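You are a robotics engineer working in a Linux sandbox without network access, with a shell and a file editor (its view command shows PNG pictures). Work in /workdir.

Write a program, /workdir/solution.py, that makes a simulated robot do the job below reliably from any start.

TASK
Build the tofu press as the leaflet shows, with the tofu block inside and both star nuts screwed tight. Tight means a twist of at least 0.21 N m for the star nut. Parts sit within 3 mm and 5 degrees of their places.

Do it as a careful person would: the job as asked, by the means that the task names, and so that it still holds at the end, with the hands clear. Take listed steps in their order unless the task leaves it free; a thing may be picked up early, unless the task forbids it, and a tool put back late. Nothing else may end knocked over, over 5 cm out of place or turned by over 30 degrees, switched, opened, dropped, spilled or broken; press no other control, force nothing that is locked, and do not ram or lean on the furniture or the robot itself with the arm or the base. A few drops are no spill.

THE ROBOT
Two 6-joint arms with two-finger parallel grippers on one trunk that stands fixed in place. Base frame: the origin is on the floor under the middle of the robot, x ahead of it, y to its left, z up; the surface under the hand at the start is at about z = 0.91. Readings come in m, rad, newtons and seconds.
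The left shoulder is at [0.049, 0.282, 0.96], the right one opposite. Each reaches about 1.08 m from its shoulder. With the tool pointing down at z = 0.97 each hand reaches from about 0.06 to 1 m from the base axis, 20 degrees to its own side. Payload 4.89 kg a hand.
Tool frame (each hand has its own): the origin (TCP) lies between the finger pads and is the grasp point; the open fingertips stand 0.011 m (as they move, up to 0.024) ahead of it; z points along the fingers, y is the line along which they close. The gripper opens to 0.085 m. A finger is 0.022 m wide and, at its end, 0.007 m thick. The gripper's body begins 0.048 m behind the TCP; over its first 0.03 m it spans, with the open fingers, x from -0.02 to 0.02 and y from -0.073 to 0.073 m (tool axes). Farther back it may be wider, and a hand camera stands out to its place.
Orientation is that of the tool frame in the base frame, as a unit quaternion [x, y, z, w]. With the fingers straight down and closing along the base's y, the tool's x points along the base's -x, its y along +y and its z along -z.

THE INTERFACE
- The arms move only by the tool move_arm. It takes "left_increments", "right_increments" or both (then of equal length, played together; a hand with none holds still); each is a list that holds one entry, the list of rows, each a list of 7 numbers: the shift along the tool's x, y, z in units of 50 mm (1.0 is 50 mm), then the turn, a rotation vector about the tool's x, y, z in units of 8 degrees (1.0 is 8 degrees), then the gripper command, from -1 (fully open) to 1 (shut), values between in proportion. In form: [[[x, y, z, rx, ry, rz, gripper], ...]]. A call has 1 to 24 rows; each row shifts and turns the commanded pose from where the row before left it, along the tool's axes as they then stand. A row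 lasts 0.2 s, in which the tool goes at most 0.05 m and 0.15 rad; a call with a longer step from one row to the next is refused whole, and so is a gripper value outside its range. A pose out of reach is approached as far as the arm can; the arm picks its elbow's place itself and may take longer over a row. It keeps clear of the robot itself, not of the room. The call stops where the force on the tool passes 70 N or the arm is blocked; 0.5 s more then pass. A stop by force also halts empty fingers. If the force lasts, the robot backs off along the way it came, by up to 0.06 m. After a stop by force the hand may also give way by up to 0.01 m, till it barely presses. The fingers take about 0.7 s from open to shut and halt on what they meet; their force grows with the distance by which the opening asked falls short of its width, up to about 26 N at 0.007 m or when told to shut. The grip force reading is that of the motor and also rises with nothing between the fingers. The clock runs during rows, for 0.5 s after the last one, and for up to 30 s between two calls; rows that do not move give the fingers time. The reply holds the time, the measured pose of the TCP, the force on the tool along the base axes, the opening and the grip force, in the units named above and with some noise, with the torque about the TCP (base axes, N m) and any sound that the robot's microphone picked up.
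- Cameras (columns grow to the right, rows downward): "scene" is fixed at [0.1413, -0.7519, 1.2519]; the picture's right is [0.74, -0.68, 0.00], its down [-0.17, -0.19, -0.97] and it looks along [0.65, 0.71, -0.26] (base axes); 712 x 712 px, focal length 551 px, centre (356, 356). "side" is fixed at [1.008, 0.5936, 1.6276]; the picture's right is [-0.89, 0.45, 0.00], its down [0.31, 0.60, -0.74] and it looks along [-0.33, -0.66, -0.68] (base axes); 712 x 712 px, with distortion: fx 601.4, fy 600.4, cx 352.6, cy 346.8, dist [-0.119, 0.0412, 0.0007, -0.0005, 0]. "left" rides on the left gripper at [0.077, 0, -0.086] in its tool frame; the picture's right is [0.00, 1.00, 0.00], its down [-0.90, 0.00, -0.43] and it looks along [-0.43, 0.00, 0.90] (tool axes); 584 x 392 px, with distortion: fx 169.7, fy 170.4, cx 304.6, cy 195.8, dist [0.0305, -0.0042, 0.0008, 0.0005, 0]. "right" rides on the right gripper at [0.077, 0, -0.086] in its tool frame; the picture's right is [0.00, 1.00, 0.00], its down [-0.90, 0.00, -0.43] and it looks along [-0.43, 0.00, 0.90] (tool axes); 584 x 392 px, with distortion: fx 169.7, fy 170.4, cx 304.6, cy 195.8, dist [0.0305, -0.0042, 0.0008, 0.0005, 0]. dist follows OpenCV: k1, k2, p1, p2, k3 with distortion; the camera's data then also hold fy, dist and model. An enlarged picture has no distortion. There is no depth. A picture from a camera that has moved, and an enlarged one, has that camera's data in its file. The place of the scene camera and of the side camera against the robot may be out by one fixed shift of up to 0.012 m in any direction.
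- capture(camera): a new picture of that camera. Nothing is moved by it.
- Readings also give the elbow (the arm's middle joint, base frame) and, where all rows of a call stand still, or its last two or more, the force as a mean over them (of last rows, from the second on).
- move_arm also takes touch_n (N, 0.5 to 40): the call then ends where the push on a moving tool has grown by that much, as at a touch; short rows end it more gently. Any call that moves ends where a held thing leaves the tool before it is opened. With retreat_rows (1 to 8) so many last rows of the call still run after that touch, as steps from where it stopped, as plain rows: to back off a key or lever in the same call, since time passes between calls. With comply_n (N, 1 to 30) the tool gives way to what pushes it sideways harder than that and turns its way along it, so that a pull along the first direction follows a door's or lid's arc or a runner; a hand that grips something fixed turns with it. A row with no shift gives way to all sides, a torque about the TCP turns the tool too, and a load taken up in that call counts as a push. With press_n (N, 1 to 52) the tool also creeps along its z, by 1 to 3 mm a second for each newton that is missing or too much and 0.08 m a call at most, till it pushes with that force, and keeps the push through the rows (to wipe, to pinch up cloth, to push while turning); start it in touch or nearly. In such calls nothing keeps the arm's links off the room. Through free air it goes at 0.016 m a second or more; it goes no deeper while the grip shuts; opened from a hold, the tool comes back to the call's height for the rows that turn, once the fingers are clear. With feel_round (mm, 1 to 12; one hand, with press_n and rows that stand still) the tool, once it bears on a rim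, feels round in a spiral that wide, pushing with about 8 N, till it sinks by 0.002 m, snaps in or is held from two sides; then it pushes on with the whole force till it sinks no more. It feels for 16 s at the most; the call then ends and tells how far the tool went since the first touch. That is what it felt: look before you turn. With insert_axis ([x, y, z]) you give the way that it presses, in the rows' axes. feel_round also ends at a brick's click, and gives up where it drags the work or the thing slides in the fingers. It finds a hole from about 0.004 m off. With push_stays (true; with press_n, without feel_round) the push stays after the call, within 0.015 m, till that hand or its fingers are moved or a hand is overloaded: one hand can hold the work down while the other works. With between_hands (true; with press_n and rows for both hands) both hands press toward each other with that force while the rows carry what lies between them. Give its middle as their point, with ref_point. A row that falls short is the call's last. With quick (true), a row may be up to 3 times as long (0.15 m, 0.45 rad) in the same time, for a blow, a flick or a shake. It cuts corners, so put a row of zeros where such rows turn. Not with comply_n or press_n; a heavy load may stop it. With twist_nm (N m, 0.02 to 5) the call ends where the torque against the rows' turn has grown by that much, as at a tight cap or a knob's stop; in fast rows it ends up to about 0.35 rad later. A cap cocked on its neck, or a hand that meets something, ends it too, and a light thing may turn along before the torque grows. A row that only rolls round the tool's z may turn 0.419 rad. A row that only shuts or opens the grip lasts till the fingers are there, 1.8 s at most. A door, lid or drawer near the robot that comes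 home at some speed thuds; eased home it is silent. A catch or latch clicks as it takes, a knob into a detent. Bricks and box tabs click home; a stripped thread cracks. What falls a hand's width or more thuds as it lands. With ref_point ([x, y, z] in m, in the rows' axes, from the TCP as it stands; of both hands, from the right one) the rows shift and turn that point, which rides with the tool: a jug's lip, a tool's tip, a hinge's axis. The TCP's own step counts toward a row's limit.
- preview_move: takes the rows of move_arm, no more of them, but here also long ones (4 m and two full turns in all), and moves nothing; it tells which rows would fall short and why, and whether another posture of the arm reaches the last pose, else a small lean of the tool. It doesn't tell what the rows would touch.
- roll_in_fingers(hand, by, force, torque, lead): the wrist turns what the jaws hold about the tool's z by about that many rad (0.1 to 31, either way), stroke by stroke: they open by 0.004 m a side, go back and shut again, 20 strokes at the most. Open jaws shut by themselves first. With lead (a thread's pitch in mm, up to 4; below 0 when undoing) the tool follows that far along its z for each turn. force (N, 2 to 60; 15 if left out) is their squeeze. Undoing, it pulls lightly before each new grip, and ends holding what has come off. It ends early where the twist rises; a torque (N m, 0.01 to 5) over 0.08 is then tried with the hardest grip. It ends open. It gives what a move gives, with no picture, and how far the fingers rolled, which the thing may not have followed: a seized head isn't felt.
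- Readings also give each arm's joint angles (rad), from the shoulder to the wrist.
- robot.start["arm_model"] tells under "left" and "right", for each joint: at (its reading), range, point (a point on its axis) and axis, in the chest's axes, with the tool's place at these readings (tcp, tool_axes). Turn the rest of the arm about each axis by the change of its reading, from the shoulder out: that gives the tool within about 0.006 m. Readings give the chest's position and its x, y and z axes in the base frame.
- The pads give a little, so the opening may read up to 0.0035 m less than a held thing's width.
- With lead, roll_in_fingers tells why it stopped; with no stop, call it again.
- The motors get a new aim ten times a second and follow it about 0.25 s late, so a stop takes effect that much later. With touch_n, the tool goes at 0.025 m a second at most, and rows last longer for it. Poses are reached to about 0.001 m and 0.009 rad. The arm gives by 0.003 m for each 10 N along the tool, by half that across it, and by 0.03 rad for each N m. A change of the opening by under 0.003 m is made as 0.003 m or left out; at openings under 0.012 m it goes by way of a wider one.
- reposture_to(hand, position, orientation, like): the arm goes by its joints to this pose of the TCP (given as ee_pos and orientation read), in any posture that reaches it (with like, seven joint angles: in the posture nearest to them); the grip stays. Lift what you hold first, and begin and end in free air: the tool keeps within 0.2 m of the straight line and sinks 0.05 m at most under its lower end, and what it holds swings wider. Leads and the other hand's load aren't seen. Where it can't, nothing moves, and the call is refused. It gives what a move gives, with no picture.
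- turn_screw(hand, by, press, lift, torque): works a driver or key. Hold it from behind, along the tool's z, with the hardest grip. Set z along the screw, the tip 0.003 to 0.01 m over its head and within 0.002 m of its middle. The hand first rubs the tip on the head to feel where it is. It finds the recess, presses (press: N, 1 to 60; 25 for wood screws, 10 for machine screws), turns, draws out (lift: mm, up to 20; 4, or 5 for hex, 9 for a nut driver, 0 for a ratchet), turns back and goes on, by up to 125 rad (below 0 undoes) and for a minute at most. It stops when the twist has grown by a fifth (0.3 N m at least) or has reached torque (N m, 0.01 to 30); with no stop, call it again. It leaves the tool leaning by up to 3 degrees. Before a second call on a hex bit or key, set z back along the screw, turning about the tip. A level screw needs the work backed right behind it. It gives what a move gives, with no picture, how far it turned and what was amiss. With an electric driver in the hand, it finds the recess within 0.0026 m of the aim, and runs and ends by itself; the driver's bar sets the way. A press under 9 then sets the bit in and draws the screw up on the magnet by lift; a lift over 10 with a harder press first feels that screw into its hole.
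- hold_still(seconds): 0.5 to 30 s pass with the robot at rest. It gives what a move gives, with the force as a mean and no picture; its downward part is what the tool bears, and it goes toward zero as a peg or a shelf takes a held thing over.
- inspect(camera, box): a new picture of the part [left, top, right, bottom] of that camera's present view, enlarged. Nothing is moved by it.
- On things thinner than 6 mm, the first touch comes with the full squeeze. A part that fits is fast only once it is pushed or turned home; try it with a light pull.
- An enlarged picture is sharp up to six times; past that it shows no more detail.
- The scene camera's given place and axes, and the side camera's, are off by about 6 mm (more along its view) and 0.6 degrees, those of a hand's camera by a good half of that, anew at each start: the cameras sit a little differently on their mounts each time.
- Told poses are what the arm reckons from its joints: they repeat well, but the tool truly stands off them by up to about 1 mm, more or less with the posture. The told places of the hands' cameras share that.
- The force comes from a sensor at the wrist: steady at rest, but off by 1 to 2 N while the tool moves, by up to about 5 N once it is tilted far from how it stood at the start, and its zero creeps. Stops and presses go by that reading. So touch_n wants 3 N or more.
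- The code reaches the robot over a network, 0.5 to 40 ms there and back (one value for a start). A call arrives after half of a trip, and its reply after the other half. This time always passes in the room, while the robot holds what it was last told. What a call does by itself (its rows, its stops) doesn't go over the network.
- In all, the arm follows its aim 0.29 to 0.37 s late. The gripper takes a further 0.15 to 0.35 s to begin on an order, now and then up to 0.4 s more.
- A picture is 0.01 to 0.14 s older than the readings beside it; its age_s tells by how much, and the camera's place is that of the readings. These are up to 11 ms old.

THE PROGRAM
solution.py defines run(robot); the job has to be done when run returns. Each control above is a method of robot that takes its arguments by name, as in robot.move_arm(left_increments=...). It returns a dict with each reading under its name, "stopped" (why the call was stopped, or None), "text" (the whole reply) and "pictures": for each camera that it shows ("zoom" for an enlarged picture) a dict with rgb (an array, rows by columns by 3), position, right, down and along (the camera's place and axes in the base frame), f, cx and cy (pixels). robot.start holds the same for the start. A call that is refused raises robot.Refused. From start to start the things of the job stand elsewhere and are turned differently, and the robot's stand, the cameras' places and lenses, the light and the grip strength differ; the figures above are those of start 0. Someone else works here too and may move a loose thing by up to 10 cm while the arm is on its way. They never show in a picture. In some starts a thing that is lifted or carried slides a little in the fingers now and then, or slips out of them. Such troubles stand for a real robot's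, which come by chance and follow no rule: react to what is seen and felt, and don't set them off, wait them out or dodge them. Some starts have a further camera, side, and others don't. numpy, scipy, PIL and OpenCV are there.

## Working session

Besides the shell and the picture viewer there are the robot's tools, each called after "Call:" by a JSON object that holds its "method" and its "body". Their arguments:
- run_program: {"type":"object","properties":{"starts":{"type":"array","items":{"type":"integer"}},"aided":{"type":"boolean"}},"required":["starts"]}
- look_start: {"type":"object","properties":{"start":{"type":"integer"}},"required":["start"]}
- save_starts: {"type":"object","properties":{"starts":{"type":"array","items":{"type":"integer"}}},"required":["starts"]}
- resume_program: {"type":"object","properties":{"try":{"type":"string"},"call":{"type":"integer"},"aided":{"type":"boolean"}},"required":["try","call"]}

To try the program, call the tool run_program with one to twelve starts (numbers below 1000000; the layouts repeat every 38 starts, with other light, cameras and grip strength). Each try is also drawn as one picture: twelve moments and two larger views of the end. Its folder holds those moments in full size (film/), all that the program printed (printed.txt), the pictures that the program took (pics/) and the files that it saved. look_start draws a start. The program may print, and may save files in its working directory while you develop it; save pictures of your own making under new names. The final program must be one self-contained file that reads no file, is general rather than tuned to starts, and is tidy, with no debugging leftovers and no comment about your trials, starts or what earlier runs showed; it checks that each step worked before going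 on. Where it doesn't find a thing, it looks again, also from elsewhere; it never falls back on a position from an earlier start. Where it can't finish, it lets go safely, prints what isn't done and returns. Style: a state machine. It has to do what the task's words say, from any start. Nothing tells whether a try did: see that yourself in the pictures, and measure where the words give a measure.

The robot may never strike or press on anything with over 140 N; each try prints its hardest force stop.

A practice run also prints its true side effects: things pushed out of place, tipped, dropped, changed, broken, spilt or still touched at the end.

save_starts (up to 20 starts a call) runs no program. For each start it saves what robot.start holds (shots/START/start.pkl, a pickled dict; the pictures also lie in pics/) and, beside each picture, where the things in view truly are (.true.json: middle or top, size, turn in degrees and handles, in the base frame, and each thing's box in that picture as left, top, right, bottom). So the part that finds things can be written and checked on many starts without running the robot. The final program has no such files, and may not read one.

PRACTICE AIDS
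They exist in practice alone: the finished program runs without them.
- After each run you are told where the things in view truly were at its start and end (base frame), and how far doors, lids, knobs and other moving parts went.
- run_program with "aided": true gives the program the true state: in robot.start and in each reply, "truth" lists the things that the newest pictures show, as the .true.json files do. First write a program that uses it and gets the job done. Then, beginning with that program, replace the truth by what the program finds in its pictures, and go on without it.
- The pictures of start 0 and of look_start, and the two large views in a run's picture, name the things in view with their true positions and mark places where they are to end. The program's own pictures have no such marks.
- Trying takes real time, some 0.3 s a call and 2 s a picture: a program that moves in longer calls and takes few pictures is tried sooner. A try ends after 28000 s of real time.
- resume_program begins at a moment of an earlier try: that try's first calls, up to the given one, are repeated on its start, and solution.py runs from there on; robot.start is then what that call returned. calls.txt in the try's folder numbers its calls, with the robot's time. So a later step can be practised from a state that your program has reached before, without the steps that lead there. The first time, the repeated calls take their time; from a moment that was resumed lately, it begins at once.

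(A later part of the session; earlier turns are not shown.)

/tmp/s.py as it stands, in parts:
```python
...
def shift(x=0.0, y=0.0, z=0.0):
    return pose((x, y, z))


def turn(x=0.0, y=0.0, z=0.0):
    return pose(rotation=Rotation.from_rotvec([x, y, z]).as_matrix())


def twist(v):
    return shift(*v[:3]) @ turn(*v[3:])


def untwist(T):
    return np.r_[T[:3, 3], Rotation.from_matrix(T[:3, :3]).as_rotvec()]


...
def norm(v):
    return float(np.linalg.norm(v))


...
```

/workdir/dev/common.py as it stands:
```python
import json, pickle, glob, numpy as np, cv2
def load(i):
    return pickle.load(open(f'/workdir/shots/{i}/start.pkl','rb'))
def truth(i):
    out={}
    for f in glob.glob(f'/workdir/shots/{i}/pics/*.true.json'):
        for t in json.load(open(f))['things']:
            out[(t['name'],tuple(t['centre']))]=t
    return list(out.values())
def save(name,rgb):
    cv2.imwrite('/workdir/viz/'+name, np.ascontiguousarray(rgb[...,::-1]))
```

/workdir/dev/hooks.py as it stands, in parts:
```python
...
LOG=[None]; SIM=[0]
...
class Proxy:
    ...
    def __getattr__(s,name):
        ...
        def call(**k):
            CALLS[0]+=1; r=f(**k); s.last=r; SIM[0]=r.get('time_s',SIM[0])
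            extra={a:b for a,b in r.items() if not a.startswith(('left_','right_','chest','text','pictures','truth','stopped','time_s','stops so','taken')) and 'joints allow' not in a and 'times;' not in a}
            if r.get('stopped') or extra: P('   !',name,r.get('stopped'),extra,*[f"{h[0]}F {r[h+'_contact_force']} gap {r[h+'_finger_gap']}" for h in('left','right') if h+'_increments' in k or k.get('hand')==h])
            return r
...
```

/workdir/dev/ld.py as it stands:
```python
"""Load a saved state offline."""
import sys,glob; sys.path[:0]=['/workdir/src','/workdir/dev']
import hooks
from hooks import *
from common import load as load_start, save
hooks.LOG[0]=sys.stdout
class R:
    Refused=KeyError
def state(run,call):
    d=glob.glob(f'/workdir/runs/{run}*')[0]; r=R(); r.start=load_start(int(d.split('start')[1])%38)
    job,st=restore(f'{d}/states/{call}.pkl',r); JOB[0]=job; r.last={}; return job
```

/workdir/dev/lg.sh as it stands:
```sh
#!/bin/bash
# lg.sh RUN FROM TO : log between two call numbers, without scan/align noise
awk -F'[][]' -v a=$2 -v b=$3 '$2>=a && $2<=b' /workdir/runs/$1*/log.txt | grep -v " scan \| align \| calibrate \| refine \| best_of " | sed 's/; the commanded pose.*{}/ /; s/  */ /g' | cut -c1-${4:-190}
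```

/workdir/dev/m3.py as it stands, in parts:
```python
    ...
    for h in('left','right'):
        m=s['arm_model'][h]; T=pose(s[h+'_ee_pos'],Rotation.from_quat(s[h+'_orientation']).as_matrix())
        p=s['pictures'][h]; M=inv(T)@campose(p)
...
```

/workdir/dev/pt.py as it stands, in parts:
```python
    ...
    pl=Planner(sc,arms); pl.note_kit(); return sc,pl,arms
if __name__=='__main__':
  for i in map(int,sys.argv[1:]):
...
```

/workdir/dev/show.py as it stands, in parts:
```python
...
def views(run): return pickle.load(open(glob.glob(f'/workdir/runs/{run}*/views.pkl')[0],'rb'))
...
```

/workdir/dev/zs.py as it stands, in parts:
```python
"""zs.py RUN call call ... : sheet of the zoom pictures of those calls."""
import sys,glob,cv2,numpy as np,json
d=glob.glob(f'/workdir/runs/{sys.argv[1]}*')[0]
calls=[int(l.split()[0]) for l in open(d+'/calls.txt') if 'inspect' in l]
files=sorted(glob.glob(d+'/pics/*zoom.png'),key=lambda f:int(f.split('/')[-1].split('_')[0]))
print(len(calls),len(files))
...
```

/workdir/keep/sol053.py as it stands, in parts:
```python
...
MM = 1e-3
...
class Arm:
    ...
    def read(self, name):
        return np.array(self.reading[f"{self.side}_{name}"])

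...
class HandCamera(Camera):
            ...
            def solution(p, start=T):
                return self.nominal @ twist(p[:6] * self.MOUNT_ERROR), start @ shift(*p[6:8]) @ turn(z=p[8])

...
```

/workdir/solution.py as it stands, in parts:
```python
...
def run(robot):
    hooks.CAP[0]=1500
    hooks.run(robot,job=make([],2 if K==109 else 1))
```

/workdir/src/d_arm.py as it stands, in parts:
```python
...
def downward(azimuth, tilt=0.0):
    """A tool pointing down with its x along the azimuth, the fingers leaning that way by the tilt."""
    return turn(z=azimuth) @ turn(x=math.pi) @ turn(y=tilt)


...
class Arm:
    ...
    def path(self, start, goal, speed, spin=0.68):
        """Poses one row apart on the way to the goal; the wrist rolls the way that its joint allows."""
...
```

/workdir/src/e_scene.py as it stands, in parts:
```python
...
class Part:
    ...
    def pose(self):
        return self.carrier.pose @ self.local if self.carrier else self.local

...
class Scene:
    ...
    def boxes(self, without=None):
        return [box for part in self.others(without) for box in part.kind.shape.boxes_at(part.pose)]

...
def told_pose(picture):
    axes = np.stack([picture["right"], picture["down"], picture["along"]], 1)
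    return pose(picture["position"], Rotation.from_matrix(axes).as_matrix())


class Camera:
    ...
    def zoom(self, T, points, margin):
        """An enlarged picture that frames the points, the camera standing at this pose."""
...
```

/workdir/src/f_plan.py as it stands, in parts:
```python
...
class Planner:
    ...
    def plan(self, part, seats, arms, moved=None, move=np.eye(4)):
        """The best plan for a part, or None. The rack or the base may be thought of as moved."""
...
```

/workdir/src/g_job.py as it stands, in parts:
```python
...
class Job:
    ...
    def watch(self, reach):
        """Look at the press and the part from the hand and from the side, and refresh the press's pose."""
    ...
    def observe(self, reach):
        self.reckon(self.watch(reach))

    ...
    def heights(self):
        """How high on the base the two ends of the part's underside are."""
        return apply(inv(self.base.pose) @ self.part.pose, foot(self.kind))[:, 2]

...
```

```bash
cd /workdir && dev/lg.sh 050_start99 33 56 150 | grep -v "r10 sup"; cat src/c_vision.py | sed -n 60,200p
```

```text
[33] v10+11 reckon long board r1 sup 0.44 firm 0.45 seen 0.80 d [ 0.56 -0.81 -0.06 -0.01 -0.32 -0.18] 
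[33] part in seat [ 2.89 -0.42 143.72 -0.03 0.56 0.01] in hand [-3.77 -0.9 1. 0. 0.61 0.1 ]
[33] truth long mould board off [3.16 0.57 2.86] {'yaw': -141.0, 'tilt': 0} yaw believed -141.1
[33] == INSERT step 0 left sim 96.3 real 199 cpu 26
[35] feel False short [ 0.19 -0.48 -0.24] F [-0.2 -0.2 -0.4] M [ 0.03 -0.03 0.03]
[37] v12 watch base r3 sup 0.68 firm 0.67 seen 0.60 d [ 0.21 -0.78 0.16 0.1 0.03 -0.01] 
[37] v12+13 reckon long board r1 sup 0.68 firm 0.36 seen 0.76 d [-0.99 -0.34 1. 0.28 -0.33 -0.22] 
[37] part in seat [-0.63 0.16 9.59 0.27 -0.35 -0.09] in hand [-2.19 -0.64 0.44 -0.34 0.29 0.11]
[39] settle 2 calls, miss [[-0.03, -0.06, -0.02], [-0.18, 0.13, -0.04]]
[40] feel False short [-0.34 -0.7 2.95] F [-1. -0.2 4.4] M [ 0.21 -0.23 0.06]
[42] v14 watch base r2 sup 0.68 firm 0.68 seen 0.61 d [ 0.11 -0.18 0.07 0.12 0.06 0.06] 
[42] v14+15 reckon long board r1 sup 0.67 firm 0.38 seen 0.75 d [-0.2 -0.34 0.27 0.15 0.14 -0.23] 
[42] part in seat [-0.11 0.13 3.39 -0.16 0.93 0.09] in hand [-2.04 -0.51 0.23 -0.21 0.42 0.16]
[44] feel False short [ 0.08 0.03 -0.63] F [ 0. 0.2 -1.1] M [ 0.01 -0.03 0.01]
[46] v16 watch base r3 sup 0.67 firm 0.67 seen 0.60 d [ 0.03 0.26 0.13 0.11 0.05 -0.03] 
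[46] v16+17 reckon long board r1 sup 0.68 firm 0.41 seen 0.76 d [-0.43 -0.33 0.31 0.15 0.11 -0.16] 
[46] part in seat [ 0.9 0.22 9.1 -0.09 -0.12 0.1 ] in hand [-1.64 -0.49 0.06 -0.19 0.53 0.1 ]
[47] settle 1 calls, miss [[0.38, 0.13, 0.12], [0.41, 0.09, -0.48]]
[48] feel False short [ 0.07 -0.49 -0.78] F [ 0.4 -0.2 -0.3] M [-0.01 0. 0.06]
[50] v18 watch base r2 sup 0.67 firm 0.66 seen 0.62 d [ 0.14 -0.14 0.12 0.11 0.05 -0.03] 
[50] v18+19 reckon long board r1 sup 0.65 firm 0.37 seen 0.67 d [-0.15 -0.45 -0.04 0.13 0.04 -0.18] 
[50] part in seat [ 1.71 0.12 -0.96 -0.06 -0.21 -0.02] in hand [-1.55 -0.6 0.14 -0.18 0.57 0.13]
[51] grip 16.0 gap 0.016 0.0
[52] truth long mould board off [ 0.64 -0.74 -0.06] {'yaw': -141.0, 'tilt': 0} yaw believed -141.1
[52] == CHECK step 0 left sim 119.0 real 258 cpu 29
[54] v20 watch base r5 sup 0.67 firm 0.67 seen 0.66 d [-0.3 -0.19 0.21 0.14 0.03 0.2 ] 
[54] v20+21 on_check long board r1 sup 0.67 firm 0.56 seen 0.77 d [ 0.74 -0.14 -0.94 -0.15 0.02 -0.08] 
[54] truth long mould board off [ 0.66 -0.45 -0.12] {'yaw': -141.0, 'tilt': 0} yaw believed -140.9
[54] == PLAN step 1 left sim 119.0 real 264 cpu 30
[54] plan long board left cost 0.1 tool [ 8.38 -0. 55.02] tilt 20 seat [ 0. 34. 14.]
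[54] == FETCH step 1 left sim 119.0 real 265 cpu 30
[56] v22 locate rack r12 sup 0.59 firm 0.59 seen 0.86 d [ 0.34 0.26 0. -0. 0. -0.07] 
[56] v22 locate long board r3 sup 0.61 firm 0.55 seen 1.00 d [ 0.1 0.29 0. -0. -0. -0.13] 
        """How much of a shape's bulk shows one of the colours."""
        points = lattice(shape.boxes_at(T), (-0.6, 0, 0.6))
        points = points[self.sees(points, boxes)]
        return float(likeness(self.sample(self.project(points)[None]), colours).mean()) if len(points) else 0.0


def edges_across(view, pixels, along, across, width):
    """The places and strengths of the strongest edges on a line across each pixel."""
    steps = np.arange(-2 * width, 2 * width + 1) / 2
    line = pixels[:, None] + steps[:, None] * across[:, None]
    profile = sum(view.sample(line + k * along[:, None], cv2.INTER_CUBIC) for k in (-0.4, -0.2, 0, 0.2, 0.4)) / 5
    slope = np.linalg.norm(profile[:, 2:] - profile[:, :-2], axis=2)
    slope *= 50 / np.clip(profile[:, 1:-1, 0], 25, 50)
    before, middle, after = slope[:, :-2], slope[:, 1:-1], slope[:, 2:]
    peak = middle * ((middle > before) & (middle >= after) & (middle > 0.8))
    place = steps[2:-2] + 0.25 * (before - after) / np.minimum(before - 2 * middle + after, -1e-6)
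    best = np.argsort(-peak, axis=1)[:, :max(4, width // 3)]
    peak = np.take_along_axis(peak, best, 1)
    return np.take_along_axis(place, best, 1), peak ** 2 / (peak ** 2 + 2.5 ** 2)


class Trace:
    """The edges that some views show across each visible edge point of a shape."""

    def __init__(self, views, shape, T, boxes, reach):
        self.whole = 0.0
        found = [self._follow(view, shape, T, boxes, reach) for view in views]
        self.points, self.weight, self.pixel, self.lever = (np.concatenate([f[k] for f in found]) for k in range(4))
        peaks = max(f[4].shape[1] for f in found)
        self.offset, self.strength = (np.vstack([np.pad(f[k], ((0, 0), (0, peaks - f[k].shape[1]))) for f in found])
                                      for k in (4, 5))

    def _follow(self, view, shape, T, boxes, reach):
        index, weight = shape.edges_from(apply(inv(T), view.eye))
        self.whole += weight.sum()
        shown = view.sees(apply(T, shape.point[index]), boxes)
        index, weight = index[shown], weight[shown]
        points = apply(T, shape.point[index])
        pixels, local = view.project(points), apply(inv(view.camera), points)
        along = view.project(points + shape.tangent[index] @ T[:3, :3].T * MM) - pixels
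        across = unit(along)[:, ::-1] * [1, -1]
        pixel = local[:, 2] / view.f
        lever = np.c_[across, -(across * local[:, :2]).sum(1) / local[:, 2]] @ view.camera[:3, :3].T
        place = strength = np.zeros((0, 1))
        if len(index):
            along = unit(along) * np.maximum(np.linalg.norm(along, axis=1) * shape.span[index] / MM, 3)[:, None]
            place, strength = edges_across(view, pixels, along, across, min(int(reach / np.median(pixel)) + 5, 150))
        return points, weight, pixel, lever, place * pixel[:, None], strength

    def jacobian(self, frame):
        """How far each point moves across its edge as the shape shifts and turns in the frame."""
        lever = self.lever @ frame[:3, :3]
        return np.c_[lever, np.cross(apply(inv(frame), self.points), lever)]

    def match(self, moved, gate):
        """For each point, moved across its edge by so much: the way to the best edge near it, and its worth."""
        error = self.offset - moved[:, None]
        worth = self.strength * np.exp(-0.5 * (error / np.maximum(gate, 0.8 * self.pixel)[:, None]) ** 2)
        best = np.arange(len(moved)), worth.argmax(1)
        return error[best], worth[best]

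    def sweep(self, frame, axes, reach):
        """The best of all moves along three axes of the frame that shift no point by much more than the reach."""
        J = self.jacobian(frame)[:, axes]
        cell = max(reach / 9, 0.35 * MM, 0.7 * np.median(self.pixel))
        count = math.ceil(reach / cell)
        scale = cell / np.where(np.array(axes) < 3, 1.0, np.maximum(np.percentile(np.abs(J), 90, axis=0), 5 * MM))
        moves = np.array(list(itertools.product(range(-count, count + 1), repeat=3)), float)
        bins = np.arange(-4 * count, 4 * count + 1) * cell / 2
        ridge = np.array([self.match(np.full(len(J), place), 0.7 * cell)[1] for place in bins]).T
        ridge = (ridge * self.weight[:, None]).astype(np.float32)
        some = slice(None, None, 1 + len(J) // 500)
        column = np.rint((moves * scale) @ J[some].T / (cell / 2)).astype(int) + 4 * count
        score = ridge[some][np.arange(column.shape[1]), column.clip(0, len(bins) - 1)].sum(1)
        score *= 1 - 0.04 * (moves ** 2).sum(1) / count ** 2
        move = np.zeros(6)
        move[list(axes)] = moves[score.argmax()] * scale
        return move, cell


Fit = collections.namedtuple("Fit", "pose support firm seen information")


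def fit(views, shape, T, boxes=(), reach=6 * MM, sigma=FLAT, pivot=np.eye(4), axes=IN_PLANE):
    """Move a shape from its guessed pose till its edges lie on those of the views.

    The freedoms are counted in the pivot frame, given in the shape's own. Tells the pose, the share of the
    visible edges that the views bear out, that share for the direction of the shift that is borne out least,
    the share of the edges that is visible, and the information on the freedoms.
    """
    start = frame = T @ pivot
    prior = 1 / np.maximum(sigma, 1e-6) ** 2
    gate = reach / 2
    for stage in range(4):
        trace = Trace(views, shape, frame @ inv(pivot), boxes, 1.5 * reach if stage == 0 else 3 * gate)
        if len(trace.weight) < 12:
            return Fit(T, 0.0, 0.0, 0.0, np.zeros((6, 6)))
        move = np.zeros(6)
        if stage == 0 and reach > 1.2 * MM:
            move, gate = trace.sweep(frame, axes, reach)
        J, drift = trace.jacobian(frame), untwist(inv(start) @ frame)
        for _ in range(4):
            error, worth = trace.match(J @ move, gate)
            weight = worth * trace.weight / np.maximum(0.6 * MM, 1.5 * trace.pixel) ** 2
            information = J.T @ (J * weight[:, None])
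            move += np.linalg.solve(information + np.diag(prior), J.T @ (weight * error) - prior * (drift + move))
        frame = frame @ twist(move)
        gate = max(0.55 * gate, 0.25 * MM)
    worth = trace.match(J @ move, 0.35 * MM)[1]
    support = float(np.average(worth, weights=trace.weight))
    pull = trace.weight[:, None] * (trace.lever @ frame[:3, :2]) ** 2
    firm = float(((worth @ pull + support) / (pull.sum(0) + 1)).min())
    return Fit(frame @ inv(pivot), support, firm, trace.weight.sum() / trace.whole, information)


def best_of(fits):
    return max(fits, key=lambda result: result.support)


def top_outlines(shape, rest):
    """The upward edges of a resting shape at each height that has many of them: the height, and for each point
    its place, its direction and its share of them all."""
    points, R = apply(rest, shape.point), rest[:3, :3]
    left = (np.maximum(shape.face_a @ R[2], shape.face_b @ R[2]) > 0.95) & shape.convex
    share, outlines = shape.span / shape.span[left].sum(), []
    while share[left].sum() > 0.15:
        level = max(np.unique(points[left, 2].round(3)),
                    key=lambda z: share[left & (np.abs(points[:, 2] - z) < MM)].sum())
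        chosen = left & (np.abs(points[:, 2] - level) < MM)
        way = np.arctan2(*(shape.tangent[chosen] @ R[:2].T).T[::-1])
        outlines.append((level, points[chosen, :2], way, share[chosen]))
        left &= ~chosen
    return outlines


def candidates(view, shape, rest, colours, period, count):
    """Poses on the counter at which the top outlines and colour of a resting shape suit the picture best."""
    outlines = top_outlines(shape, rest)
    radius = np.linalg.norm(apply(rest, shape.point)[:, :2], axis=1).max()
    cell = np.clip(radius / 30, 2 * MM, 3.5 * MM)
    xs, ys = (np.arange(low, high, cell) for low, high in WORKSPACE.T)
```

```bash
cd /workdir && cat > dev/rp.py <<'EOF'
"""Replay of recorded picture pairs through Job.observe."""
import sys,json; sys.path.insert(0,'/workdir/dev')
from ld import *
from PIL import Image
class Tape:
    def __init__(s,run):
        d=glob.glob(f'/workdir/runs/{run}*')[0]
        s.calls=[int(l.split()[0]) for l in open(d+'/calls.txt') if 'inspect' in l]
        s.files=sorted(glob.glob(d+'/pics/*zoom.png'),key=lambda f:int(f.split('/')[-1].split('_')[0]))
    def pic(s,c):
        f=s.files[s.calls.index(c)]; p=json.load(open(f[:-3]+'json')); p['rgb']=np.array(Image.open(f).convert('RGB')); return p
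    def pairs(s,a,b): return [c for c in s.calls if a<=c<=b and c+1 in s.calls]
def stage(job,tape,c,gap=.01):
    q=[tape.pic(c),tape.pic(c+1)]; arm=job.arm
    T=told_pose(q[0])@inv(job.camera.nominal)
    arm.reading=dict(arm.reading,**{arm.side+'_ee_pos':T[:3,3],arm.side+'_orientation':Rotation.from_matrix(T[:3,:3]).as_quat(),arm.side+'_finger_gap':gap})
    def inspect(**k): return {'pictures':{'zoom':q.pop(0)}}
    job.camera.robot.inspect=inspect; job.watcher.robot.inspect=inspect
def park(job):
    arm=job.arms[1]; spot=arm.shoulder+[0.42,math.copysign(0.26,arm.shoulder[1]),0.32]; T=shift(*spot)@downward(math.pi)
    arm.reading=dict(arm.reading,**{arm.side+'_ee_pos':T[:3,3],arm.side+'_orientation':Rotation.from_matrix(T[:3,:3]).as_quat()})
if __name__=='__main__':
    hooks.LOG[0]=open('/dev/null','w')
    job=state('054_start114',39); tape=Tape('053_start114'); park(job)
    for c in tape.pairs(41,200):
        stage(job,tape,c); job.observe((10 if c==41 else 3)*MM)
        print(c,job.heights()/MM-14,'hand',untwist(job.part.local@job.hold.tool)/U,'seat',(untwist(inv(job.base.pose@job.plan.seat)@job.part.pose)/U)[:2])
EOF
python dev/rp.py 2>&1 | tail -40
```

```text
41 [146.23 145.32] hand [ 1.09  0.18 -0.07 -0.18  0.5  -0.07] seat [  3.06 -10.38]
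45 [9.   9.37] hand [ 2.05  0.11  0.27 -0.34  0.4   0.03] seat [-0.34  0.26]
50 [ 1.12 -0.  ] hand [ 2.07  0.04 -0.1  -0.1   0.56  0.18] seat [-0.76 -0.31]
54 [6.82 3.34] hand [ 2.08  0.1   0.03 -0.3   0.44  0.04] seat [-3.39 -0.21]
65 [7.  0.6] hand [ 2.12  0.17 -0.02 -0.26  0.31  0.02] seat [-5.26  0.02]
69 [8.55 9.63] hand [ 2.11  0.01  0.57 -0.28  0.27  0.16] seat [ 0.54 -0.69]
76 [0.84 0.68] hand [ 2.16  0.06  0.29 -0.06  0.26  0.23] seat [ 0.15 -0.27]
80 [8.29 3.81] hand [ 2.18  0.12  0.37 -0.27  0.13  0.11] seat [-4.4  -0.09]
84 [6.17 0.46] hand [ 2.22  0.11  0.33 -0.2   0.07  0.08] seat [-4.8  -0.06]
88 [8.01 5.06] hand [ 2.15  0.07  0.58 -0.24 -0.01  0.07] seat [-3.11  0.64]
92 [5.6  0.49] hand [ 2.22  0.1   0.5  -0.16  0.05  0.06] seat [-3.41 -0.12]
96 [8.58 6.06] hand [ 1.99  0.02  0.75 -0.25  0.3   0.21] seat [-3.21 -1.04]
102 [7.25 5.53] hand [ 2.19  0.13  0.38 -0.22  0.13  0.19] seat [-2.36 -1.63]
107 [145.89 145.61] hand [ 2.04  0.16  0.48 -0.07  0.16  0.02] seat [ 1.9  -8.55]
111 [9.08 8.85] hand [ 2.18  0.07  0.45 -0.28  0.03  0.12] seat [-0.32  0.62]
115 [0.56 0.29] hand [ 2.19  0.    0.36 -0.14  0.03  0.19] seat [ 0.1  -0.41]
119 [8.47 4.21] hand [ 2.26  0.12  0.44 -0.31 -0.08  0.12] seat [-3.86  0.06]
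124 [6.86 5.68] hand [ 2.64  0.06  0.15 -0.25 -1.19  0.25] seat [-2.33 -1.01]
128 [8.98 9.2 ] hand [ 2.68 -0.    0.36 -0.31 -1.42  0.22] seat [-0.34  0.6 ]
133 [1.34 0.13] hand [ 2.69  0.2  -0.78  0.25 -1.16  0.25] seat [ 0.25 -0.2 ]
137 [6.88 3.64] hand [ 2.68  0.21 -0.22 -0.24 -1.24  0.11] seat [-5.29  0.24]
140 [10.11  9.94] hand [ 2.63  0.04 -0.04 -0.27 -1.29  0.14] seat [-2.76  0.72]
143 [8.93 6.51] hand [ 2.57  0.06  0.11 -0.27 -1.31  0.14] seat [-4.43 -0.77]
150 [5.86 0.39] hand [ 2.64  0.11  0.31 -0.13 -1.13  0.16] seat [-5.36 -0.22]
154 [7.69 9.13] hand [ 2.63  0.16  0.31 -0.21 -1.13  0.02] seat [-1.36  0.26]
158 [5.5  5.82] hand [ 2.57  0.07  0.26 -0.15 -0.98  0.15] seat [-1.35  0.87]
162 [8.5  9.83] hand [ 2.54  0.04  0.34 -0.22 -0.89  0.18] seat [-0.7  -0.98]
167 [3.49 3.97] hand [ 2.59  0.08  0.2  -0.19 -0.94  0.13] seat [-0.92 -0.23]
172 [145.71 145.85] hand [ 2.25  0.08  0.54 -0.06 -0.65  0.09] seat [ 0.82 -6.68]
176 [ 9.47 10.73] hand [ 2.52  0.07  0.22 -0.28 -0.75  0.1 ] seat [ 0.24 -0.37]
181 [0.79 0.52] hand [ 2.52  0.07 -0.32 -0.04 -0.72  0.19] seat [-0.02 -0.34]
185 [9.49 3.9 ] hand [ 2.48  0.13 -0.01 -0.27 -0.71  0.16] seat [-3.84 -0.35]
188 [9.15 9.65] hand [ 2.49  0.05 -0.07 -0.27 -0.78  0.08] seat [-1.49  0.26]
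191 [9.53 7.6 ] hand [ 2.46  0.06  0.1  -0.28 -0.78  0.14] seat [-2.39 -0.88]
195 [6.12 1.71] hand [ 2.53  0.17 -0.09 -0.18 -0.8   0.02] seat [-2.75  0.22]
199 [8.07 8.49] hand [ 2.48  0.12  0.3  -0.2  -0.78  0.02] seat [0.71 0.22]
```

```bash
cd /workdir && cat > dev/t3.py <<'EOF'
import sys; sys.path.insert(0,'/workdir/dev')
from rp import *
job=state('054_start114',39); tape=Tape('053_start114'); park(job)
for c in (41,45,50,69,76,111,115,128,133,176,181):
    print(c); stage(job,tape,c); job.observe((10 if c==41 else 3)*MM)
EOF
python dev/t3.py 2>&1 | grep -v "watch\|align" | cut -c1-130 | sed 's/  */ /g' | tail -45
```

```text
[39] v1 best_of base r3 sup 0.72 firm 0.71 seen 1.00 d [-0.03 0.02 -0.01 0.02 -0.01 -0. ] 
[39] v1 best_of base r3 sup 0.63 firm 0.51 seen 1.00 d [ 0.17 0.01 -0.01 -0.01 0.03 -0. ] 
[39] v0+1 reckon long board r1 sup 0.74 firm 0.54 seen 0.70 d [-1.56 0.36 0.47 0.19 0.38 -0.03] 
[39] v0+1 reckon long board r10 sup 0.76 firm 0.72 seen 0.71 d [-2.7 0.32 0.42 0.18 0.6 -0.08] 
[39] part in seat [ 3.06 -10.38 145.77 0.22 0.38 0. ] in hand [ 1.09 0.18 -0.07 -0.18 0.5 -0.07]
45
[39] v2+3 reckon long board r1 sup 0.71 firm 0.70 seen 0.63 d [-0.9 0.41 0.15 0.28 -0.11 -0.19] 
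[39] v2+3 reckon long board r10 sup 0.71 firm 0.70 seen 0.63 d [-0.93 0.36 -0.14 0.24 -0.34 -0.19] 
[39] part in seat [-0.34 0.26 9.19 0.21 -0.16 0.15] in hand [ 2.05 0.11 0.27 -0.34 0.4 0.03]
50
[39] v4+5 reckon long board r1 sup 0.68 firm 0.67 seen 0.60 d [ 0.01 0.09 0.37 0. 0.16 -0.21] 
[39] v4+5 reckon long board r10 sup 0.69 firm 0.65 seen 0.59 d [ 0.21 0.19 0.98 0.07 0.64 -0.21] 
[39] part in seat [-0.76 -0.31 0.56 -0.38 0.47 -0.17] in hand [ 2.07 0.04 -0.1 -0.1 0.56 0.18]
69
[39] v6+7 reckon long board r1 sup 0.70 firm 0.69 seen 0.64 d [-0.14 0.24 -0.5 0.18 -0.15 -0.29] 
[39] v6+7 reckon long board r10 sup 0.70 firm 0.69 seen 0.64 d [-0.09 0.21 -0.67 0.16 -0.34 -0.29] 
[39] part in seat [ 0.49 -0.68 9.22 -0.24 -0.32 -0.36] in hand [ 2.08 0. 0.45 -0.3 0.41 0.16]
76
[39] v8+9 reckon long board r1 sup 0.69 firm 0.63 seen 0.60 d [ 0.15 0.06 0.24 -0.05 -0.07 -0.23] 
[39] v8+9 reckon long board r10 sup 0.69 firm 0.67 seen 0.60 d [ 0.22 0.08 0.31 -0.05 -0.06 -0.22] 
[39] part in seat [ 0.14 -0.25 0.84 -0.25 0.16 0.04] in hand [ 2.13 0.06 0.19 -0.06 0.34 0.22]
111
[39] v10+11 reckon long board r1 sup 0.69 firm 0.68 seen 0.63 d [ 0.1 0.29 -0.18 0.19 -0.22 -0.26] 
[39] v10+11 reckon long board r10 sup 0.69 firm 0.69 seen 0.63 d [ 0.18 0.26 -0.39 0.16 -0.47 -0.25] 
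[39] part in seat [-0.32 0.63 9.07 0.17 0.2 -0.14] in hand [ 2.15 0.07 0.35 -0.29 0.12 0.13]
115
[39] v12+13 reckon long board r1 sup 0.70 firm 0.65 seen 0.61 d [ 0.05 0.09 0.06 0.04 -0.03 -0.24] 
[39] v12+13 reckon long board r10 sup 0.70 firm 0.66 seen 0.60 d [ 0.16 0.13 0.28 0.06 0.08 -0.24] 
[39] part in seat [ 0.1 -0.4 0.49 -0.77 0.18 -0.1 ] in hand [ 2.16 0.01 0.29 -0.15 0.09 0.19]
128
[39] v14+15 reckon long board r1 sup 0.64 firm 0.45 seen 0.61 d [ 0.29 0.17 -0.33 0.1 -0.4 -0.35] 
[39] v14+15 reckon long board r10 sup 0.62 firm 0.54 seen 0.62 d [-0.22 0.05 -1.17 -0.05 0.61 -0.31] 
[39] part in seat [-0.99 0.52 8.84 0.05 1.02 0.15] in hand [ 2.11 0. 0.54 -0.27 -0.31 0.26]
133
[39] v16+17 reckon long board r1 sup 0.69 firm 0.66 seen 0.56 d [ 1.03 0.05 2.01 -0.21 -0.12 -0.09] 
[39] v16+17 reckon long board r10 sup 0.69 firm 0.67 seen 0.57 d [ 1.19 0.1 2.29 -0.17 -0.03 -0.08] 
[39] part in seat [ 0.34 -0.05 1.49 -0.3 1.24 -0.02] in hand [ 2.35 0.22 -1.68 0.13 -0.43 0.18]
176
[39] v18+19 reckon long board r1 sup 0.70 firm 0.69 seen 0.61 d [-0.67 0.37 -1.23 0.25 -0.1 -0.24] 
[39] v18+19 reckon long board r10 sup 0.70 firm 0.70 seen 0.62 d [-0.76 0.29 -1.68 0.18 -0.43 -0.23] 
[39] part in seat [ 0.37 -0.29 10.48 0.05 -0.31 0.15] in hand [ 2.4 0.09 -0.26 -0.34 -0.53 0.08]
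181
[39] v20+21 reckon long board r1 sup 0.68 firm 0.67 seen 0.58 d [ 0.1 0.08 0.23 -0.04 -0.05 -0.19] 
[39] v20+21 reckon long board r10 sup 0.68 firm 0.67 seen 0.58 d [ 0.13 0.08 0.21 -0.05 -0.1 -0.19] 
[39] part in seat [-0.02 -0.31 0.81 -0.23 0.26 0.06] in hand [ 2.48 0.08 -0.5 -0.06 -0.58 0.18]
```

```bash
cd /workdir && cat > dev/t3.py <<'EOF'
import sys; sys.path.insert(0,'/workdir/dev')
from rp import *
tape=Tape('053_start114')
print([(c+1,round(tape.pic(c+1)['f'])) for c in tape.pairs(41,120)])
hooks.LOG[0]=open('/dev/null','w')
job=state('054_start114',39); park(job)
for c in (41,45):
    stage(job,tape,c); job.observe((10 if c==41 else 3)*MM)
keep=job.part.local
for c in (50,76,115):
    stage(job,tape,c); views=job.watch(2*MM); part=job.part; tool=job.hold.tool; boxes=job.scene.boxes(part)
    start=job.arm.pose@twist(untwist(keep@tool)*[1,0,1,0,1,0])@inv(tool)
    for vs in (views,views[:1]):
      for dx,dz,p in((0,0,0),(3,4,1.5),(3,4,-1.5),(-3,4,1.5),(0,5,0)):
        T=start@shift(dx*MM,0,dz*MM)@turn(y=p*DEG)
        for reach,sig in ((MM,GRIPPED),(10*MM,SLID)) if dz==0 else ((2*MM,SLID),):
            r=fit(vs,LONG.shape,T,boxes,reach,sig,tool,UPRIGHT)
            print(c,len(vs),(dx,dz,p),'sup %.3f seen %.2f'%(r.support,r.seen),untwist(inv(start)@r.pose)/U)
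EOF
python dev/t3.py 2>&1 | cut -c1-230 | sed 's/  */ /g' | tail -45
```

```text
[(42, 1944), (46, 3229), (51, 3229), (55, 3229), (66, 3229), (70, 3229), (77, 3229), (81, 3229), (85, 3229), (89, 3229), (93, 3229), (97, 3229), (103, 3229), (108, 1924), (112, 3229), (116, 3229), (120, 3229)]
50 2 (0, 0, 0) sup 0.684 seen 0.60 [ 0.01 0.09 0.35 -0. 0.16 -0.21]
50 2 (0, 0, 0) sup 0.692 seen 0.59 [ 0.2 0.18 0.95 0.06 0.62 -0.21]
50 2 (3, 4, 1.5) sup 0.688 seen 0.59 [ 0.27 0.2 1.07 0.08 0.68 -0.21]
50 2 (3, 4, -1.5) sup 0.615 seen 0.57 [ 2.69 0.13 5.66 -0.03 -0.4 -0.07]
50 2 (-3, 4, 1.5) sup 0.615 seen 0.57 [ 2.68 0.13 5.66 -0.03 -0.39 -0.07]
50 2 (0, 5, 0) sup 0.615 seen 0.57 [ 2.69 0.13 5.66 -0.03 -0.4 -0.07]
50 1 (0, 0, 0) sup 0.565 seen 0.72 [-0.18 0.25 -0.11 0.05 0.01 -0.09]
50 1 (0, 0, 0) sup 0.583 seen 0.75 [-2.64 0.58 -1.48 0.22 3.87 0.14]
50 1 (3, 4, 1.5) sup 0.581 seen 0.69 [ 1.23 0.33 3.21 0.12 0.54 -0.03]
50 1 (3, 4, -1.5) sup 0.593 seen 0.68 [ 2.31 0.31 3.64 0.11 -1.79 -0.06]
50 1 (-3, 4, 1.5) sup 0.544 seen 0.73 [-3.25 0.24 3.55 0.05 1.92 -0.07]
50 1 (0, 5, 0) sup 0.593 seen 0.68 [ 2.24 0.3 3.6 0.11 -1.69 -0.06]
76 2 (0, 0, 0) sup 0.689 seen 0.60 [ 0.02 0.07 0.12 -0.05 -0.05 -0.23]
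76 2 (0, 0, 0) sup 0.691 seen 0.60 [ 0.12 0.08 0.22 -0.04 -0.03 -0.22]
76 2 (3, 4, 1.5) sup 0.692 seen 0.59 [ 0.17 0.1 0.31 -0.03 0.03 -0.22]
76 2 (3, 4, -1.5) sup 0.619 seen 0.58 [ 2.74 0.08 5.27 -0.09 -0.65 -0.06]
76 2 (-3, 4, 1.5) sup 0.616 seen 0.58 [ 2.73 0.08 5.27 -0.1 -0.65 -0.06]
76 2 (0, 5, 0) sup 0.619 seen 0.58 [ 2.74 0.08 5.28 -0.09 -0.64 -0.06]
76 1 (0, 0, 0) sup 0.570 seen 0.72 [-0.14 0.23 -0.22 0.03 -0.01 -0.11]
76 1 (0, 0, 0) sup 0.589 seen 0.71 [-1.87 0.6 -0.66 0.22 3.26 0.2 ]
76 1 (3, 4, 1.5) sup 0.583 seen 0.69 [ 1.51 0.27 3.25 0.07 0.19 -0.04]
76 1 (3, 4, -1.5) sup 0.594 seen 0.68 [ 2.33 0.25 3.37 0.06 -1.9 -0.1 ]
76 1 (-3, 4, 1.5) sup 0.546 seen 0.72 [-2.26 0.28 2.93 0.08 0.78 -0.07]
76 1 (0, 5, 0) sup 0.596 seen 0.68 [ 2.25 0.24 3.26 0.06 -1.87 -0.1 ]
115 2 (0, 0, 0) sup 0.698 seen 0.60 [ 0.25 0.15 0.29 0.08 -0.09 -0.24]
115 2 (0, 0, 0) sup 0.699 seen 0.60 [ 0.28 0.13 0.22 0.06 -0.19 -0.24]
115 2 (3, 4, 1.5) sup 0.699 seen 0.60 [ 0.32 0.14 0.27 0.07 -0.16 -0.23]
115 2 (3, 4, -1.5) sup 0.623 seen 0.57 [ 3.02 0.11 5.23 -0.03 -1.05 -0.07]
115 2 (-3, 4, 1.5) sup 0.621 seen 0.58 [ 2.99 0.11 5.23 -0.03 -1.04 -0.07]
115 2 (0, 5, 0) sup 0.619 seen 0.57 [ 3.01 0.11 5.24 -0.03 -1.04 -0.07]
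115 1 (0, 0, 0) sup 0.587 seen 0.72 [-0.11 0.08 -0.35 -0.03 -0.01 -0.19]
115 1 (0, 0, 0) sup 0.583 seen 0.75 [-2.29 0.21 -1.63 0.01 3.43 -0.06]
115 1 (3, 4, 1.5) sup 0.541 seen 0.69 [ 1.67 0.15 1.59 0.01 1.18 -0.07]
115 1 (3, 4, -1.5) sup 0.587 seen 0.69 [ 1.4 0.18 1.84 0.03 -1.1 -0.12]
115 1 (-3, 4, 1.5) sup 0.590 seen 0.70 [ 1.07 0.17 1.54 0.03 -0.67 -0.13]
115 1 (0, 5, 0) sup 0.588 seen 0.69 [ 1.3 0.18 1.76 0.03 -0.96 -0.12]
```

```bash
cd /workdir && cat > dev/tape.py <<'EOF'
"""tape.py RUN [last call]: runs the present code against the recorded pictures of an unaided try."""
import sys,json; sys.path.insert(0,'/workdir/dev')
from rp import *
class End(BaseException): pass
class Fake:
    Refused=KeyError
    def __init__(s,run,last):
        s.tape=Tape(run); d=glob.glob(f'/workdir/runs/{run}*')[0]; s.q=[c for c in s.tape.calls if c<=last]
        s.start=dict(load_start(int(d.split('start')[1])%38)); s.start['pictures']={}
        for n in('scene','left','right'):
            f=glob.glob(d+f'/pics/*_{n}.png')[0]; p=json.load(open(f[:-3]+'json')); p['rgb']=np.array(Image.open(f).convert('RGB')); s.start['pictures'][n]=p
        s.start['stopped']=None; s.mount=pose([.077,0,-.086],np.eye(3))
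        ref=load_start(int(d.split('start')[1])%38)
        s.nom={h:inv(pose(ref[h+'_ee_pos'],Rotation.from_quat(ref[h+'_orientation']).as_matrix()))@told_pose(ref['pictures'][h]) for h in('left','right')}
        for h in s.nom: s.set(s.start,h,told_pose(s.start['pictures'][h])@inv(s.nom[h]))
        s.r=dict(s.start); s.last=s.r; s.width=.01
    def set(s,r,h,T): r[h+'_ee_pos']=T[:3,3].copy(); r[h+'_orientation']=Rotation.from_matrix(T[:3,:3]).as_quat()
    def move_arm(s,**k):
        for h in s.nom:
            if h+'_increments' in k:
                T=[a for a in JOB[0].arms if a.side==h][0].aim
                for row in k[h+'_increments'][0]: T=T@twist(np.r_[np.array(row[:3])*ROW_SHIFT,np.array(row[3:6])*ROW_TURN])
                s.set(s.r,h,T); s.r[h+'_finger_gap']=max((1-row[6])/2*OPENING,s.width)
        return s.r
    def inspect(s,camera,box):
        if not s.q: raise End
        c=s.q.pop(0); CALLS[0]=c; p=s.tape.pic(c)
        if camera in s.nom:
            T=told_pose(p)@inv(s.nom[camera]); was=np.array(s.r[camera+'_ee_pos']); s.set(s.r,camera,T)
            if norm(T[:3,3]-was)>2.5*MM: P('   TAPE differs by',(T[:3,3]-was)/MM)
        return {'pictures':{'zoom':p}}
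def play(run,last,cls=Job):
    os.makedirs('/tmp/tp',exist_ok=True); os.chdir('/tmp/tp'); hooks.Saver=lambda f:type('N',(),{'dump':lambda *a:0})()
    f=Fake(run,last); JOB[0]=job=cls(f)
    seize=job.seize
    def seize_(part,hold): f.width=hold.width; return seize(part,hold)
    job.seize=seize_
    try: job.run(State.SURVEY)
    except End: pass
    return job
if __name__=='__main__': play(sys.argv[1],int(sys.argv[2]))
EOF
python dev/tape.py 053_start114 70 2>&1 | grep -v "scan\|calibrate\|settle\|feel\|grip" | cut -c1-150 | sed 's/  */ /g' | grep -v "best_of \(rack\|drain\|tofu\|lid\|bar\|star\|scale\)" | tail -42
```

```text
[46] v14 watch base r3 sup 0.68 firm 0.67 seen 0.56 d [ 0.43 -0.06 0.12 0.05 0.08 -0.24] 
[46] v15 align base r3 sup 0.76 firm 0.68 seen 0.82 d [-0.55 0.08 -0.62 0.02 -0.08 0.22] 
[46] v14+15 reckon long board r1 sup 0.72 firm 0.71 seen 0.61 d [ 0.06 0. 0.17 0.3 -0.15 -0.35] 
[46] v14+15 reckon long board r10 sup 0.72 firm 0.71 seen 0.61 d [ 0.1 -0.02 -0.01 0.27 -0.33 -0.34] 
[46] part in seat [-0.36 0.28 9.29 0.21 -0.06 0.14] in hand [ 0.78 -0.35 -0.43 -0.43 0.38 0.16]
[51] v16 watch base r2 sup 0.71 firm 0.70 seen 0.55 d [ 0.19 -0. 0.35 0.04 0.07 -0.04] 
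[51] v17 align base r3 sup 0.77 firm 0.67 seen 0.79 d [-0.27 -0.02 -0.19 0. -0. 0.05] 
[51] v16+17 reckon long board r1 sup 0.71 firm 0.67 seen 0.58 d [ 0.05 -0.3 0.37 0.01 0.13 -0.35] 
[51] v16+17 reckon long board r10 sup 0.71 firm 0.65 seen 0.58 d [ 0.27 -0.21 0.93 0.07 0.55 -0.36] 
[51] part in seat [-0.76 -0.3 0.64 -0.39 0.54 -0.18] in hand [ 0.8 -0.39 -0.82 -0.19 0.51 0.3 ]
[51] == CHECK step 0 left sim 0 real 34 cpu 40
[54] TAPE differs by [ 1.81 1.32 -25.33]
[55] v18 watch base r5 sup 0.70 firm 0.69 seen 0.55 d [ 0.01 -0.03 0.22 0.04 0.07 0.01] 
[55] v19 align base r3 sup 0.77 firm 0.66 seen 0.80 d [-0.03 0.04 0.14 -0.01 0. -0. ] 
[55] v18+19 on_check long board r1 sup 0.58 firm 0.18 seen 0.63 d [ 0.36 -0.15 1.4 -0.28 0.02 0.03] 
[55] v18+19 on_check long board r10 sup 0.69 firm 0.65 seen 0.61 d [-3.37 -0.19 4.95 -0.29 1.34 -0.16] 
[55] PRINT check: the long board does not sit in its place
check: the long board does not sit in its place
[55] == RECOVER step 0 left sim 0 real 35 cpu 41
[55] == FIND step 0 left sim 0 real 35 cpu 41
[65] TAPE differs by [ -29.72 -64.7 -200.41]
[65] v20 best_of base r12 sup 0.59 firm 0.56 seen 0.59 d [0.36 0.65 0. 0. 0. 0.04] 
[65] v20 best_of base r12 sup 0.42 firm 0.31 seen 0.63 d [-0.73 -0.29 -0. 0. 0. 0.04] 
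[65] v20 best_of base r12 sup 0.32 firm 0.17 seen 0.87 d [-6.92 -0.04 0. 0. 0. 0.14] 
[65] v20 best_of base r12 sup 0.12 firm 0.12 seen 0.84 d [-5.3 -1.3 -0. 0. 0. 0.75] 
[66] TAPE differs by [-568.23 -455.68 51.52]
[66] v21 best_of base r12 sup 0.40 firm 0.39 seen 1.00 d [-1.19 0.61 0. 0. -0. 1.08] 
[66] v21 best_of base r12 sup 0.26 firm 0.17 seen 1.00 d [-1.39 0.37 0. 0. -0. 0.14] 
[66] v21 best_of base r12 sup 0.15 firm 0.14 seen 0.94 d [ 2.84 -1.17 0. 0. 0. -1.57] 
[66] v21 best_of base r12 sup 0.16 firm 0.06 seen 0.96 d [-6.06 -1.15 0. -0. 0. -1.61] 
[69] TAPE differs by [ 50.2 -82.3 -205.27]
[69] v22 best_of base r12 sup 0.23 firm 0.20 seen 0.65 d [-0.96 -3.26 -0. -0. 0. -0.74] 
[69] v22 best_of base r12 sup 0.31 firm 0.25 seen 0.63 d [-2.33 -4.72 -0. -0. -0. 1.47] 
[69] v22 best_of base r12 sup 0.20 firm 0.19 seen 0.78 d [ 5.47 -2.83 -0. -0. -0. 0.64] 
[69] v22 best_of base r12 sup 0.21 firm 0.19 seen 0.71 d [ 0.93 0.8 0. 0. 0. -0.2 ] 
[69] search long board worth 0.39 at [0.771, -0.083, 0.958] tilt 176 truth ? [-771.47 83.04 -958.42] 0
[69] v20+21+22 search long board r0 sup 0.39 firm 0.00 seen 0.00 d [-0. 0. 0. 0. 0. 0.] 
[70] TAPE differs by [-698.33 -625.73 67.07]
[70] v23 best_of base r12 sup 0.39 firm 0.38 seen 1.00 d [-1.03 1.35 0. 0. -0. 0.98] 
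[70] v23 best_of base r12 sup 0.29 firm 0.19 seen 1.00 d [-1.45 1.45 0. 0. -0. -0.51] 
[70] v23 best_of base r12 sup 0.14 firm 0.14 seen 0.95 d [ 2.15 -10.56 0. 0. -0. 4.74] 
[70] v23 best_of base r12 sup 0.19 firm 0.16 seen 0.92 d [ 4.96 1.53 0. -0. 0. -0.37] 
```

```bash
cd /workdir && cat > solution.py <<'EOF'
def run(robot):
    print(robot.start['text'][:900])
    r=robot.inspect(camera='left',box=[200,50,400,250])
    print({k:v for k,v in r.items() if k.startswith('left_') and 'joint' not in k})
    print({k:v for k,v in r['pictures']['zoom'].items() if k!='rgb'})
EOF
python - <<'EOF'
import sys; sys.path.insert(0,'/workdir/dev')
from rp import *
t=Tape('053_start114')
for c in (45,50): print({k:v for k,v in t.pic(c).items() if k!='rgb'})
EOF
```

```text
{'position': [0.7813, -0.0751, 1.0977], 'right': [0.6207, -0.7841, -0.0014], 'down': [-0.7823, -0.6191, -0.068], 'along': [0.0526, 0.0433, -0.9976], 'f': 282.1, 'cx': 350.3, 'cy': 230.7, 'age_s': 0.1}
{'position': [0.7811, -0.0761, 1.089], 'right': [0.6158, -0.7879, -0.0067], 'down': [-0.7859, -0.6136, -0.0764], 'along': [0.0561, 0.0523, -0.997], 'f': 264.1, 'cx': 349.6, 'cy': 241.0, 'age_s': 0.109}
```

Call:
{"method": "resume_program", "body": {"try": "053_start114", "call": 49, "aided": true}}

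```text
start 114: the program ran to its end; ended at 126 s after 1 calls; force stops 0; side effects: tp long1 is still touched; picture: runs/055_start114/film.png
truly, at the start (base frame, m): press base middle [0.752, -0.055, 0.967], turned -142.0 degrees; long mould board middle [0.916, 0.116, 0.943], turned -143.0 degrees; short mould board middle [0.863, 0.186, 0.94], turned -143.0 degrees; long mould board middle [0.943, 0.081, 0.943], turned -143.0 degrees; short mould board middle [0.89, 0.151, 0.94], turned -143.0 degrees; drain grid middle [0.546, -0.325, 0.914], turned -71.0 degrees; tofu block middle [0.534, -0.16, 0.931], turned -112.0 degrees; pressing lid middle [0.628, -0.234, 0.926], turned 133.0 degrees; press bar middle [0.634, 0.017, 0.917], turned -130.0 degrees; star nut middle [0.464, -0.27, 0.921], turned -90.0 degrees; star nut middle [0.393, -0.21, 0.921], turned 48.0 degrees; tofu dish middle [0.534, -0.16, 0.915], turned -112.0 degrees
truly, at the end (base frame, m): press base middle [0.752, -0.055, 0.967], turned -142.0 degrees; long mould board middle [0.905, 0.111, 0.943], turned -142.0 degrees; short mould board middle [0.852, 0.181, 0.94], turned -143.0 degrees; long mould board middle [0.773, -0.082, 0.952], turned -142.0 degrees; short mould board middle [0.876, 0.144, 0.94], turned -143.0 degrees; drain grid middle [0.546, -0.325, 0.914], turned -71.0 degrees; tofu block middle [0.534, -0.16, 0.931], turned -112.0 degrees; pressing lid middle [0.628, -0.234, 0.926], turned 133.0 degrees; press bar middle [0.634, 0.017, 0.917], turned -130.0 degrees; star nut middle [0.464, -0.27, 0.921], turned -90.0 degrees; star nut middle [0.393, -0.21, 0.921], turned 48.0 degrees; kitchen scale tare button middle [0.919, -0.063, 0.929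], slid to -0.0 (shut 0.0, open 0.002); measuring jug middle [0.87, -0.233, 0.982], turned -105.0 degrees; tofu dish middle [0.534, -0.16, 0.915], turned -112.0 degrees; board rack middle [0.891, 0.128, 0.917], turned -142.0 degrees; kitchen scale middle [1.018, -0.085, 0.919], turned -135.0 degrees
truly, parts that move: kitchen scale tare button slides from 0 (shut) to 2 (open) mm: -0 at the start, -0 to -0 on the way, -0 at the end
time_s: 126.4
left_ee_pos: [0.7625, -0.0903, 0.9769]
left_orientation: [0.914, 0.314, 0.244, -0.087]
left_contact_force: [-1.5, 1.7, 1.7]
left_wrist_torque: [-0.05, -0.37, -0.08]
left_finger_gap: 0.0099
left_gripper_force: 42.4
left_joint angles: [0.607, 0.946, 0.0, 0.723, 1.833, 2.07, -1.915]
left_elbow: [0.3392, 0.2171, 1.2089]
right_ee_pos: [0.4801, -0.68, 1.281]
right_orientation: [-0.001, 1.0, -0.001, 0.0]
right_contact_force: [-0.2, 0.4, 0.3]
right_wrist_torque: [-0.06, -0.03, 0.0]
right_finger_gap: 0.0853
right_gripper_force: 0.1
right_joint angles: [-0.829, 0.021, 0.0, 1.19, 1.211, 1.573, -0.831]
right_elbow: [0.0712, -0.4221, 1.3851]
left joints allow a turn about the tool's z of: [1.047, -4.887]
chest position: [-0.0001, 0.0, 0.9598]
chest axes: [[1.0, 0.0, 0.0001], [0.0, 1.0, 0.0], [-0.0001, 0.0, 1.0]]
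{}
{'position': array([ 0.781 , -0.0763,  1.0887]), 'right': array([ 0.6161, -0.7877, -0.0063]), 'down': array([-0.7858, -0.6138, -0.0761]), 'along': array([ 0.0561,  0.0518, -0.997 ]), 'f': 338.2, 'cx': 301.0, 'cy': 284.3, 'age_s': 0.133}
```

```bash
cd /workdir && cat > dev/t3.py <<'EOF'
import sys; sys.path.insert(0,'/workdir/dev')
from tape import *
hooks.LOG[0]=open('/dev/null','w')
job=play('053_start114',46); tape=Tape('053_start114')
import copy
keep=job.part.local; b=job.base.local; w=job.watcher.pose; rng=np.random.default_rng(0)
for k in range(24):
    job.part.local=twist(rng.normal(size=6)*U*[.3,.1,.3,.1,.1,.1])@keep; job.base.local=b; job.watcher.pose=w; job.watcher.aligned=True
    stage(job,tape,50,.0099)
    job.arm.reading['left_ee_pos']=np.array([0.7625, -0.0903, 0.9769]); job.arm.reading['left_orientation']=np.array([0.914, 0.314, 0.244, -0.087])
    job.observe(2*MM); print(job.heights()/MM-14,job.watcher.aligned,end='; ')
EOF
python dev/t3.py 2>&1 | tail; diff <(python - <<'EOF'
import re
print(open('/workdir/runs/053_start114/solution.py').read(),end='')
EOF
) keep/sol053.py && echo same; cat dev/build.py
```

```text
[2.43 5.59] True; [2.39 5.62] True; [2.43 5.6 ] True; [2.39 5.6 ] True; [2.45 5.6 ] True; [2.43 5.6 ] True; [2.43 5.6 ] True; [2.4 5.6] True; [2.39 5.62] True; [2.44 5.59] True; [2.46 5.6 ] True; [2.43 5.6 ] True; [2.43 5.6 ] True; [2.43 5.6 ] True; [2.46 5.6 ] True; [2.47 5.59] True; [2.44 5.6 ] True; [2.4 5.6] True; [2.47 5.58] True; [2.45 5.6 ] True; [2.45 5.6 ] True; [2.51 5.59] True; [2.44 5.59] True; [2.45 5.59] True; same
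"""Concatenate src/*.py into solution.py."""
import glob,re,sys
head=open('/workdir/dev/head.txt').read()
text=head
for f in sorted(glob.glob('/workdir/src/*.py')):
    body=''.join(l for l in open(f) if '# build:drop' not in l).strip('\n')
    text+=('' if text is head else '\n\n')+body+'\n'
out=sys.argv[1] if len(sys.argv)>1 else '/workdir/solution.py'
open(out,'w').write(text)
compile(text,out,'exec')
print(out,len(text.splitlines()),'lines; over 120:',[i+1 for i,l in enumerate(text.splitlines()) if len(l)>120])
```

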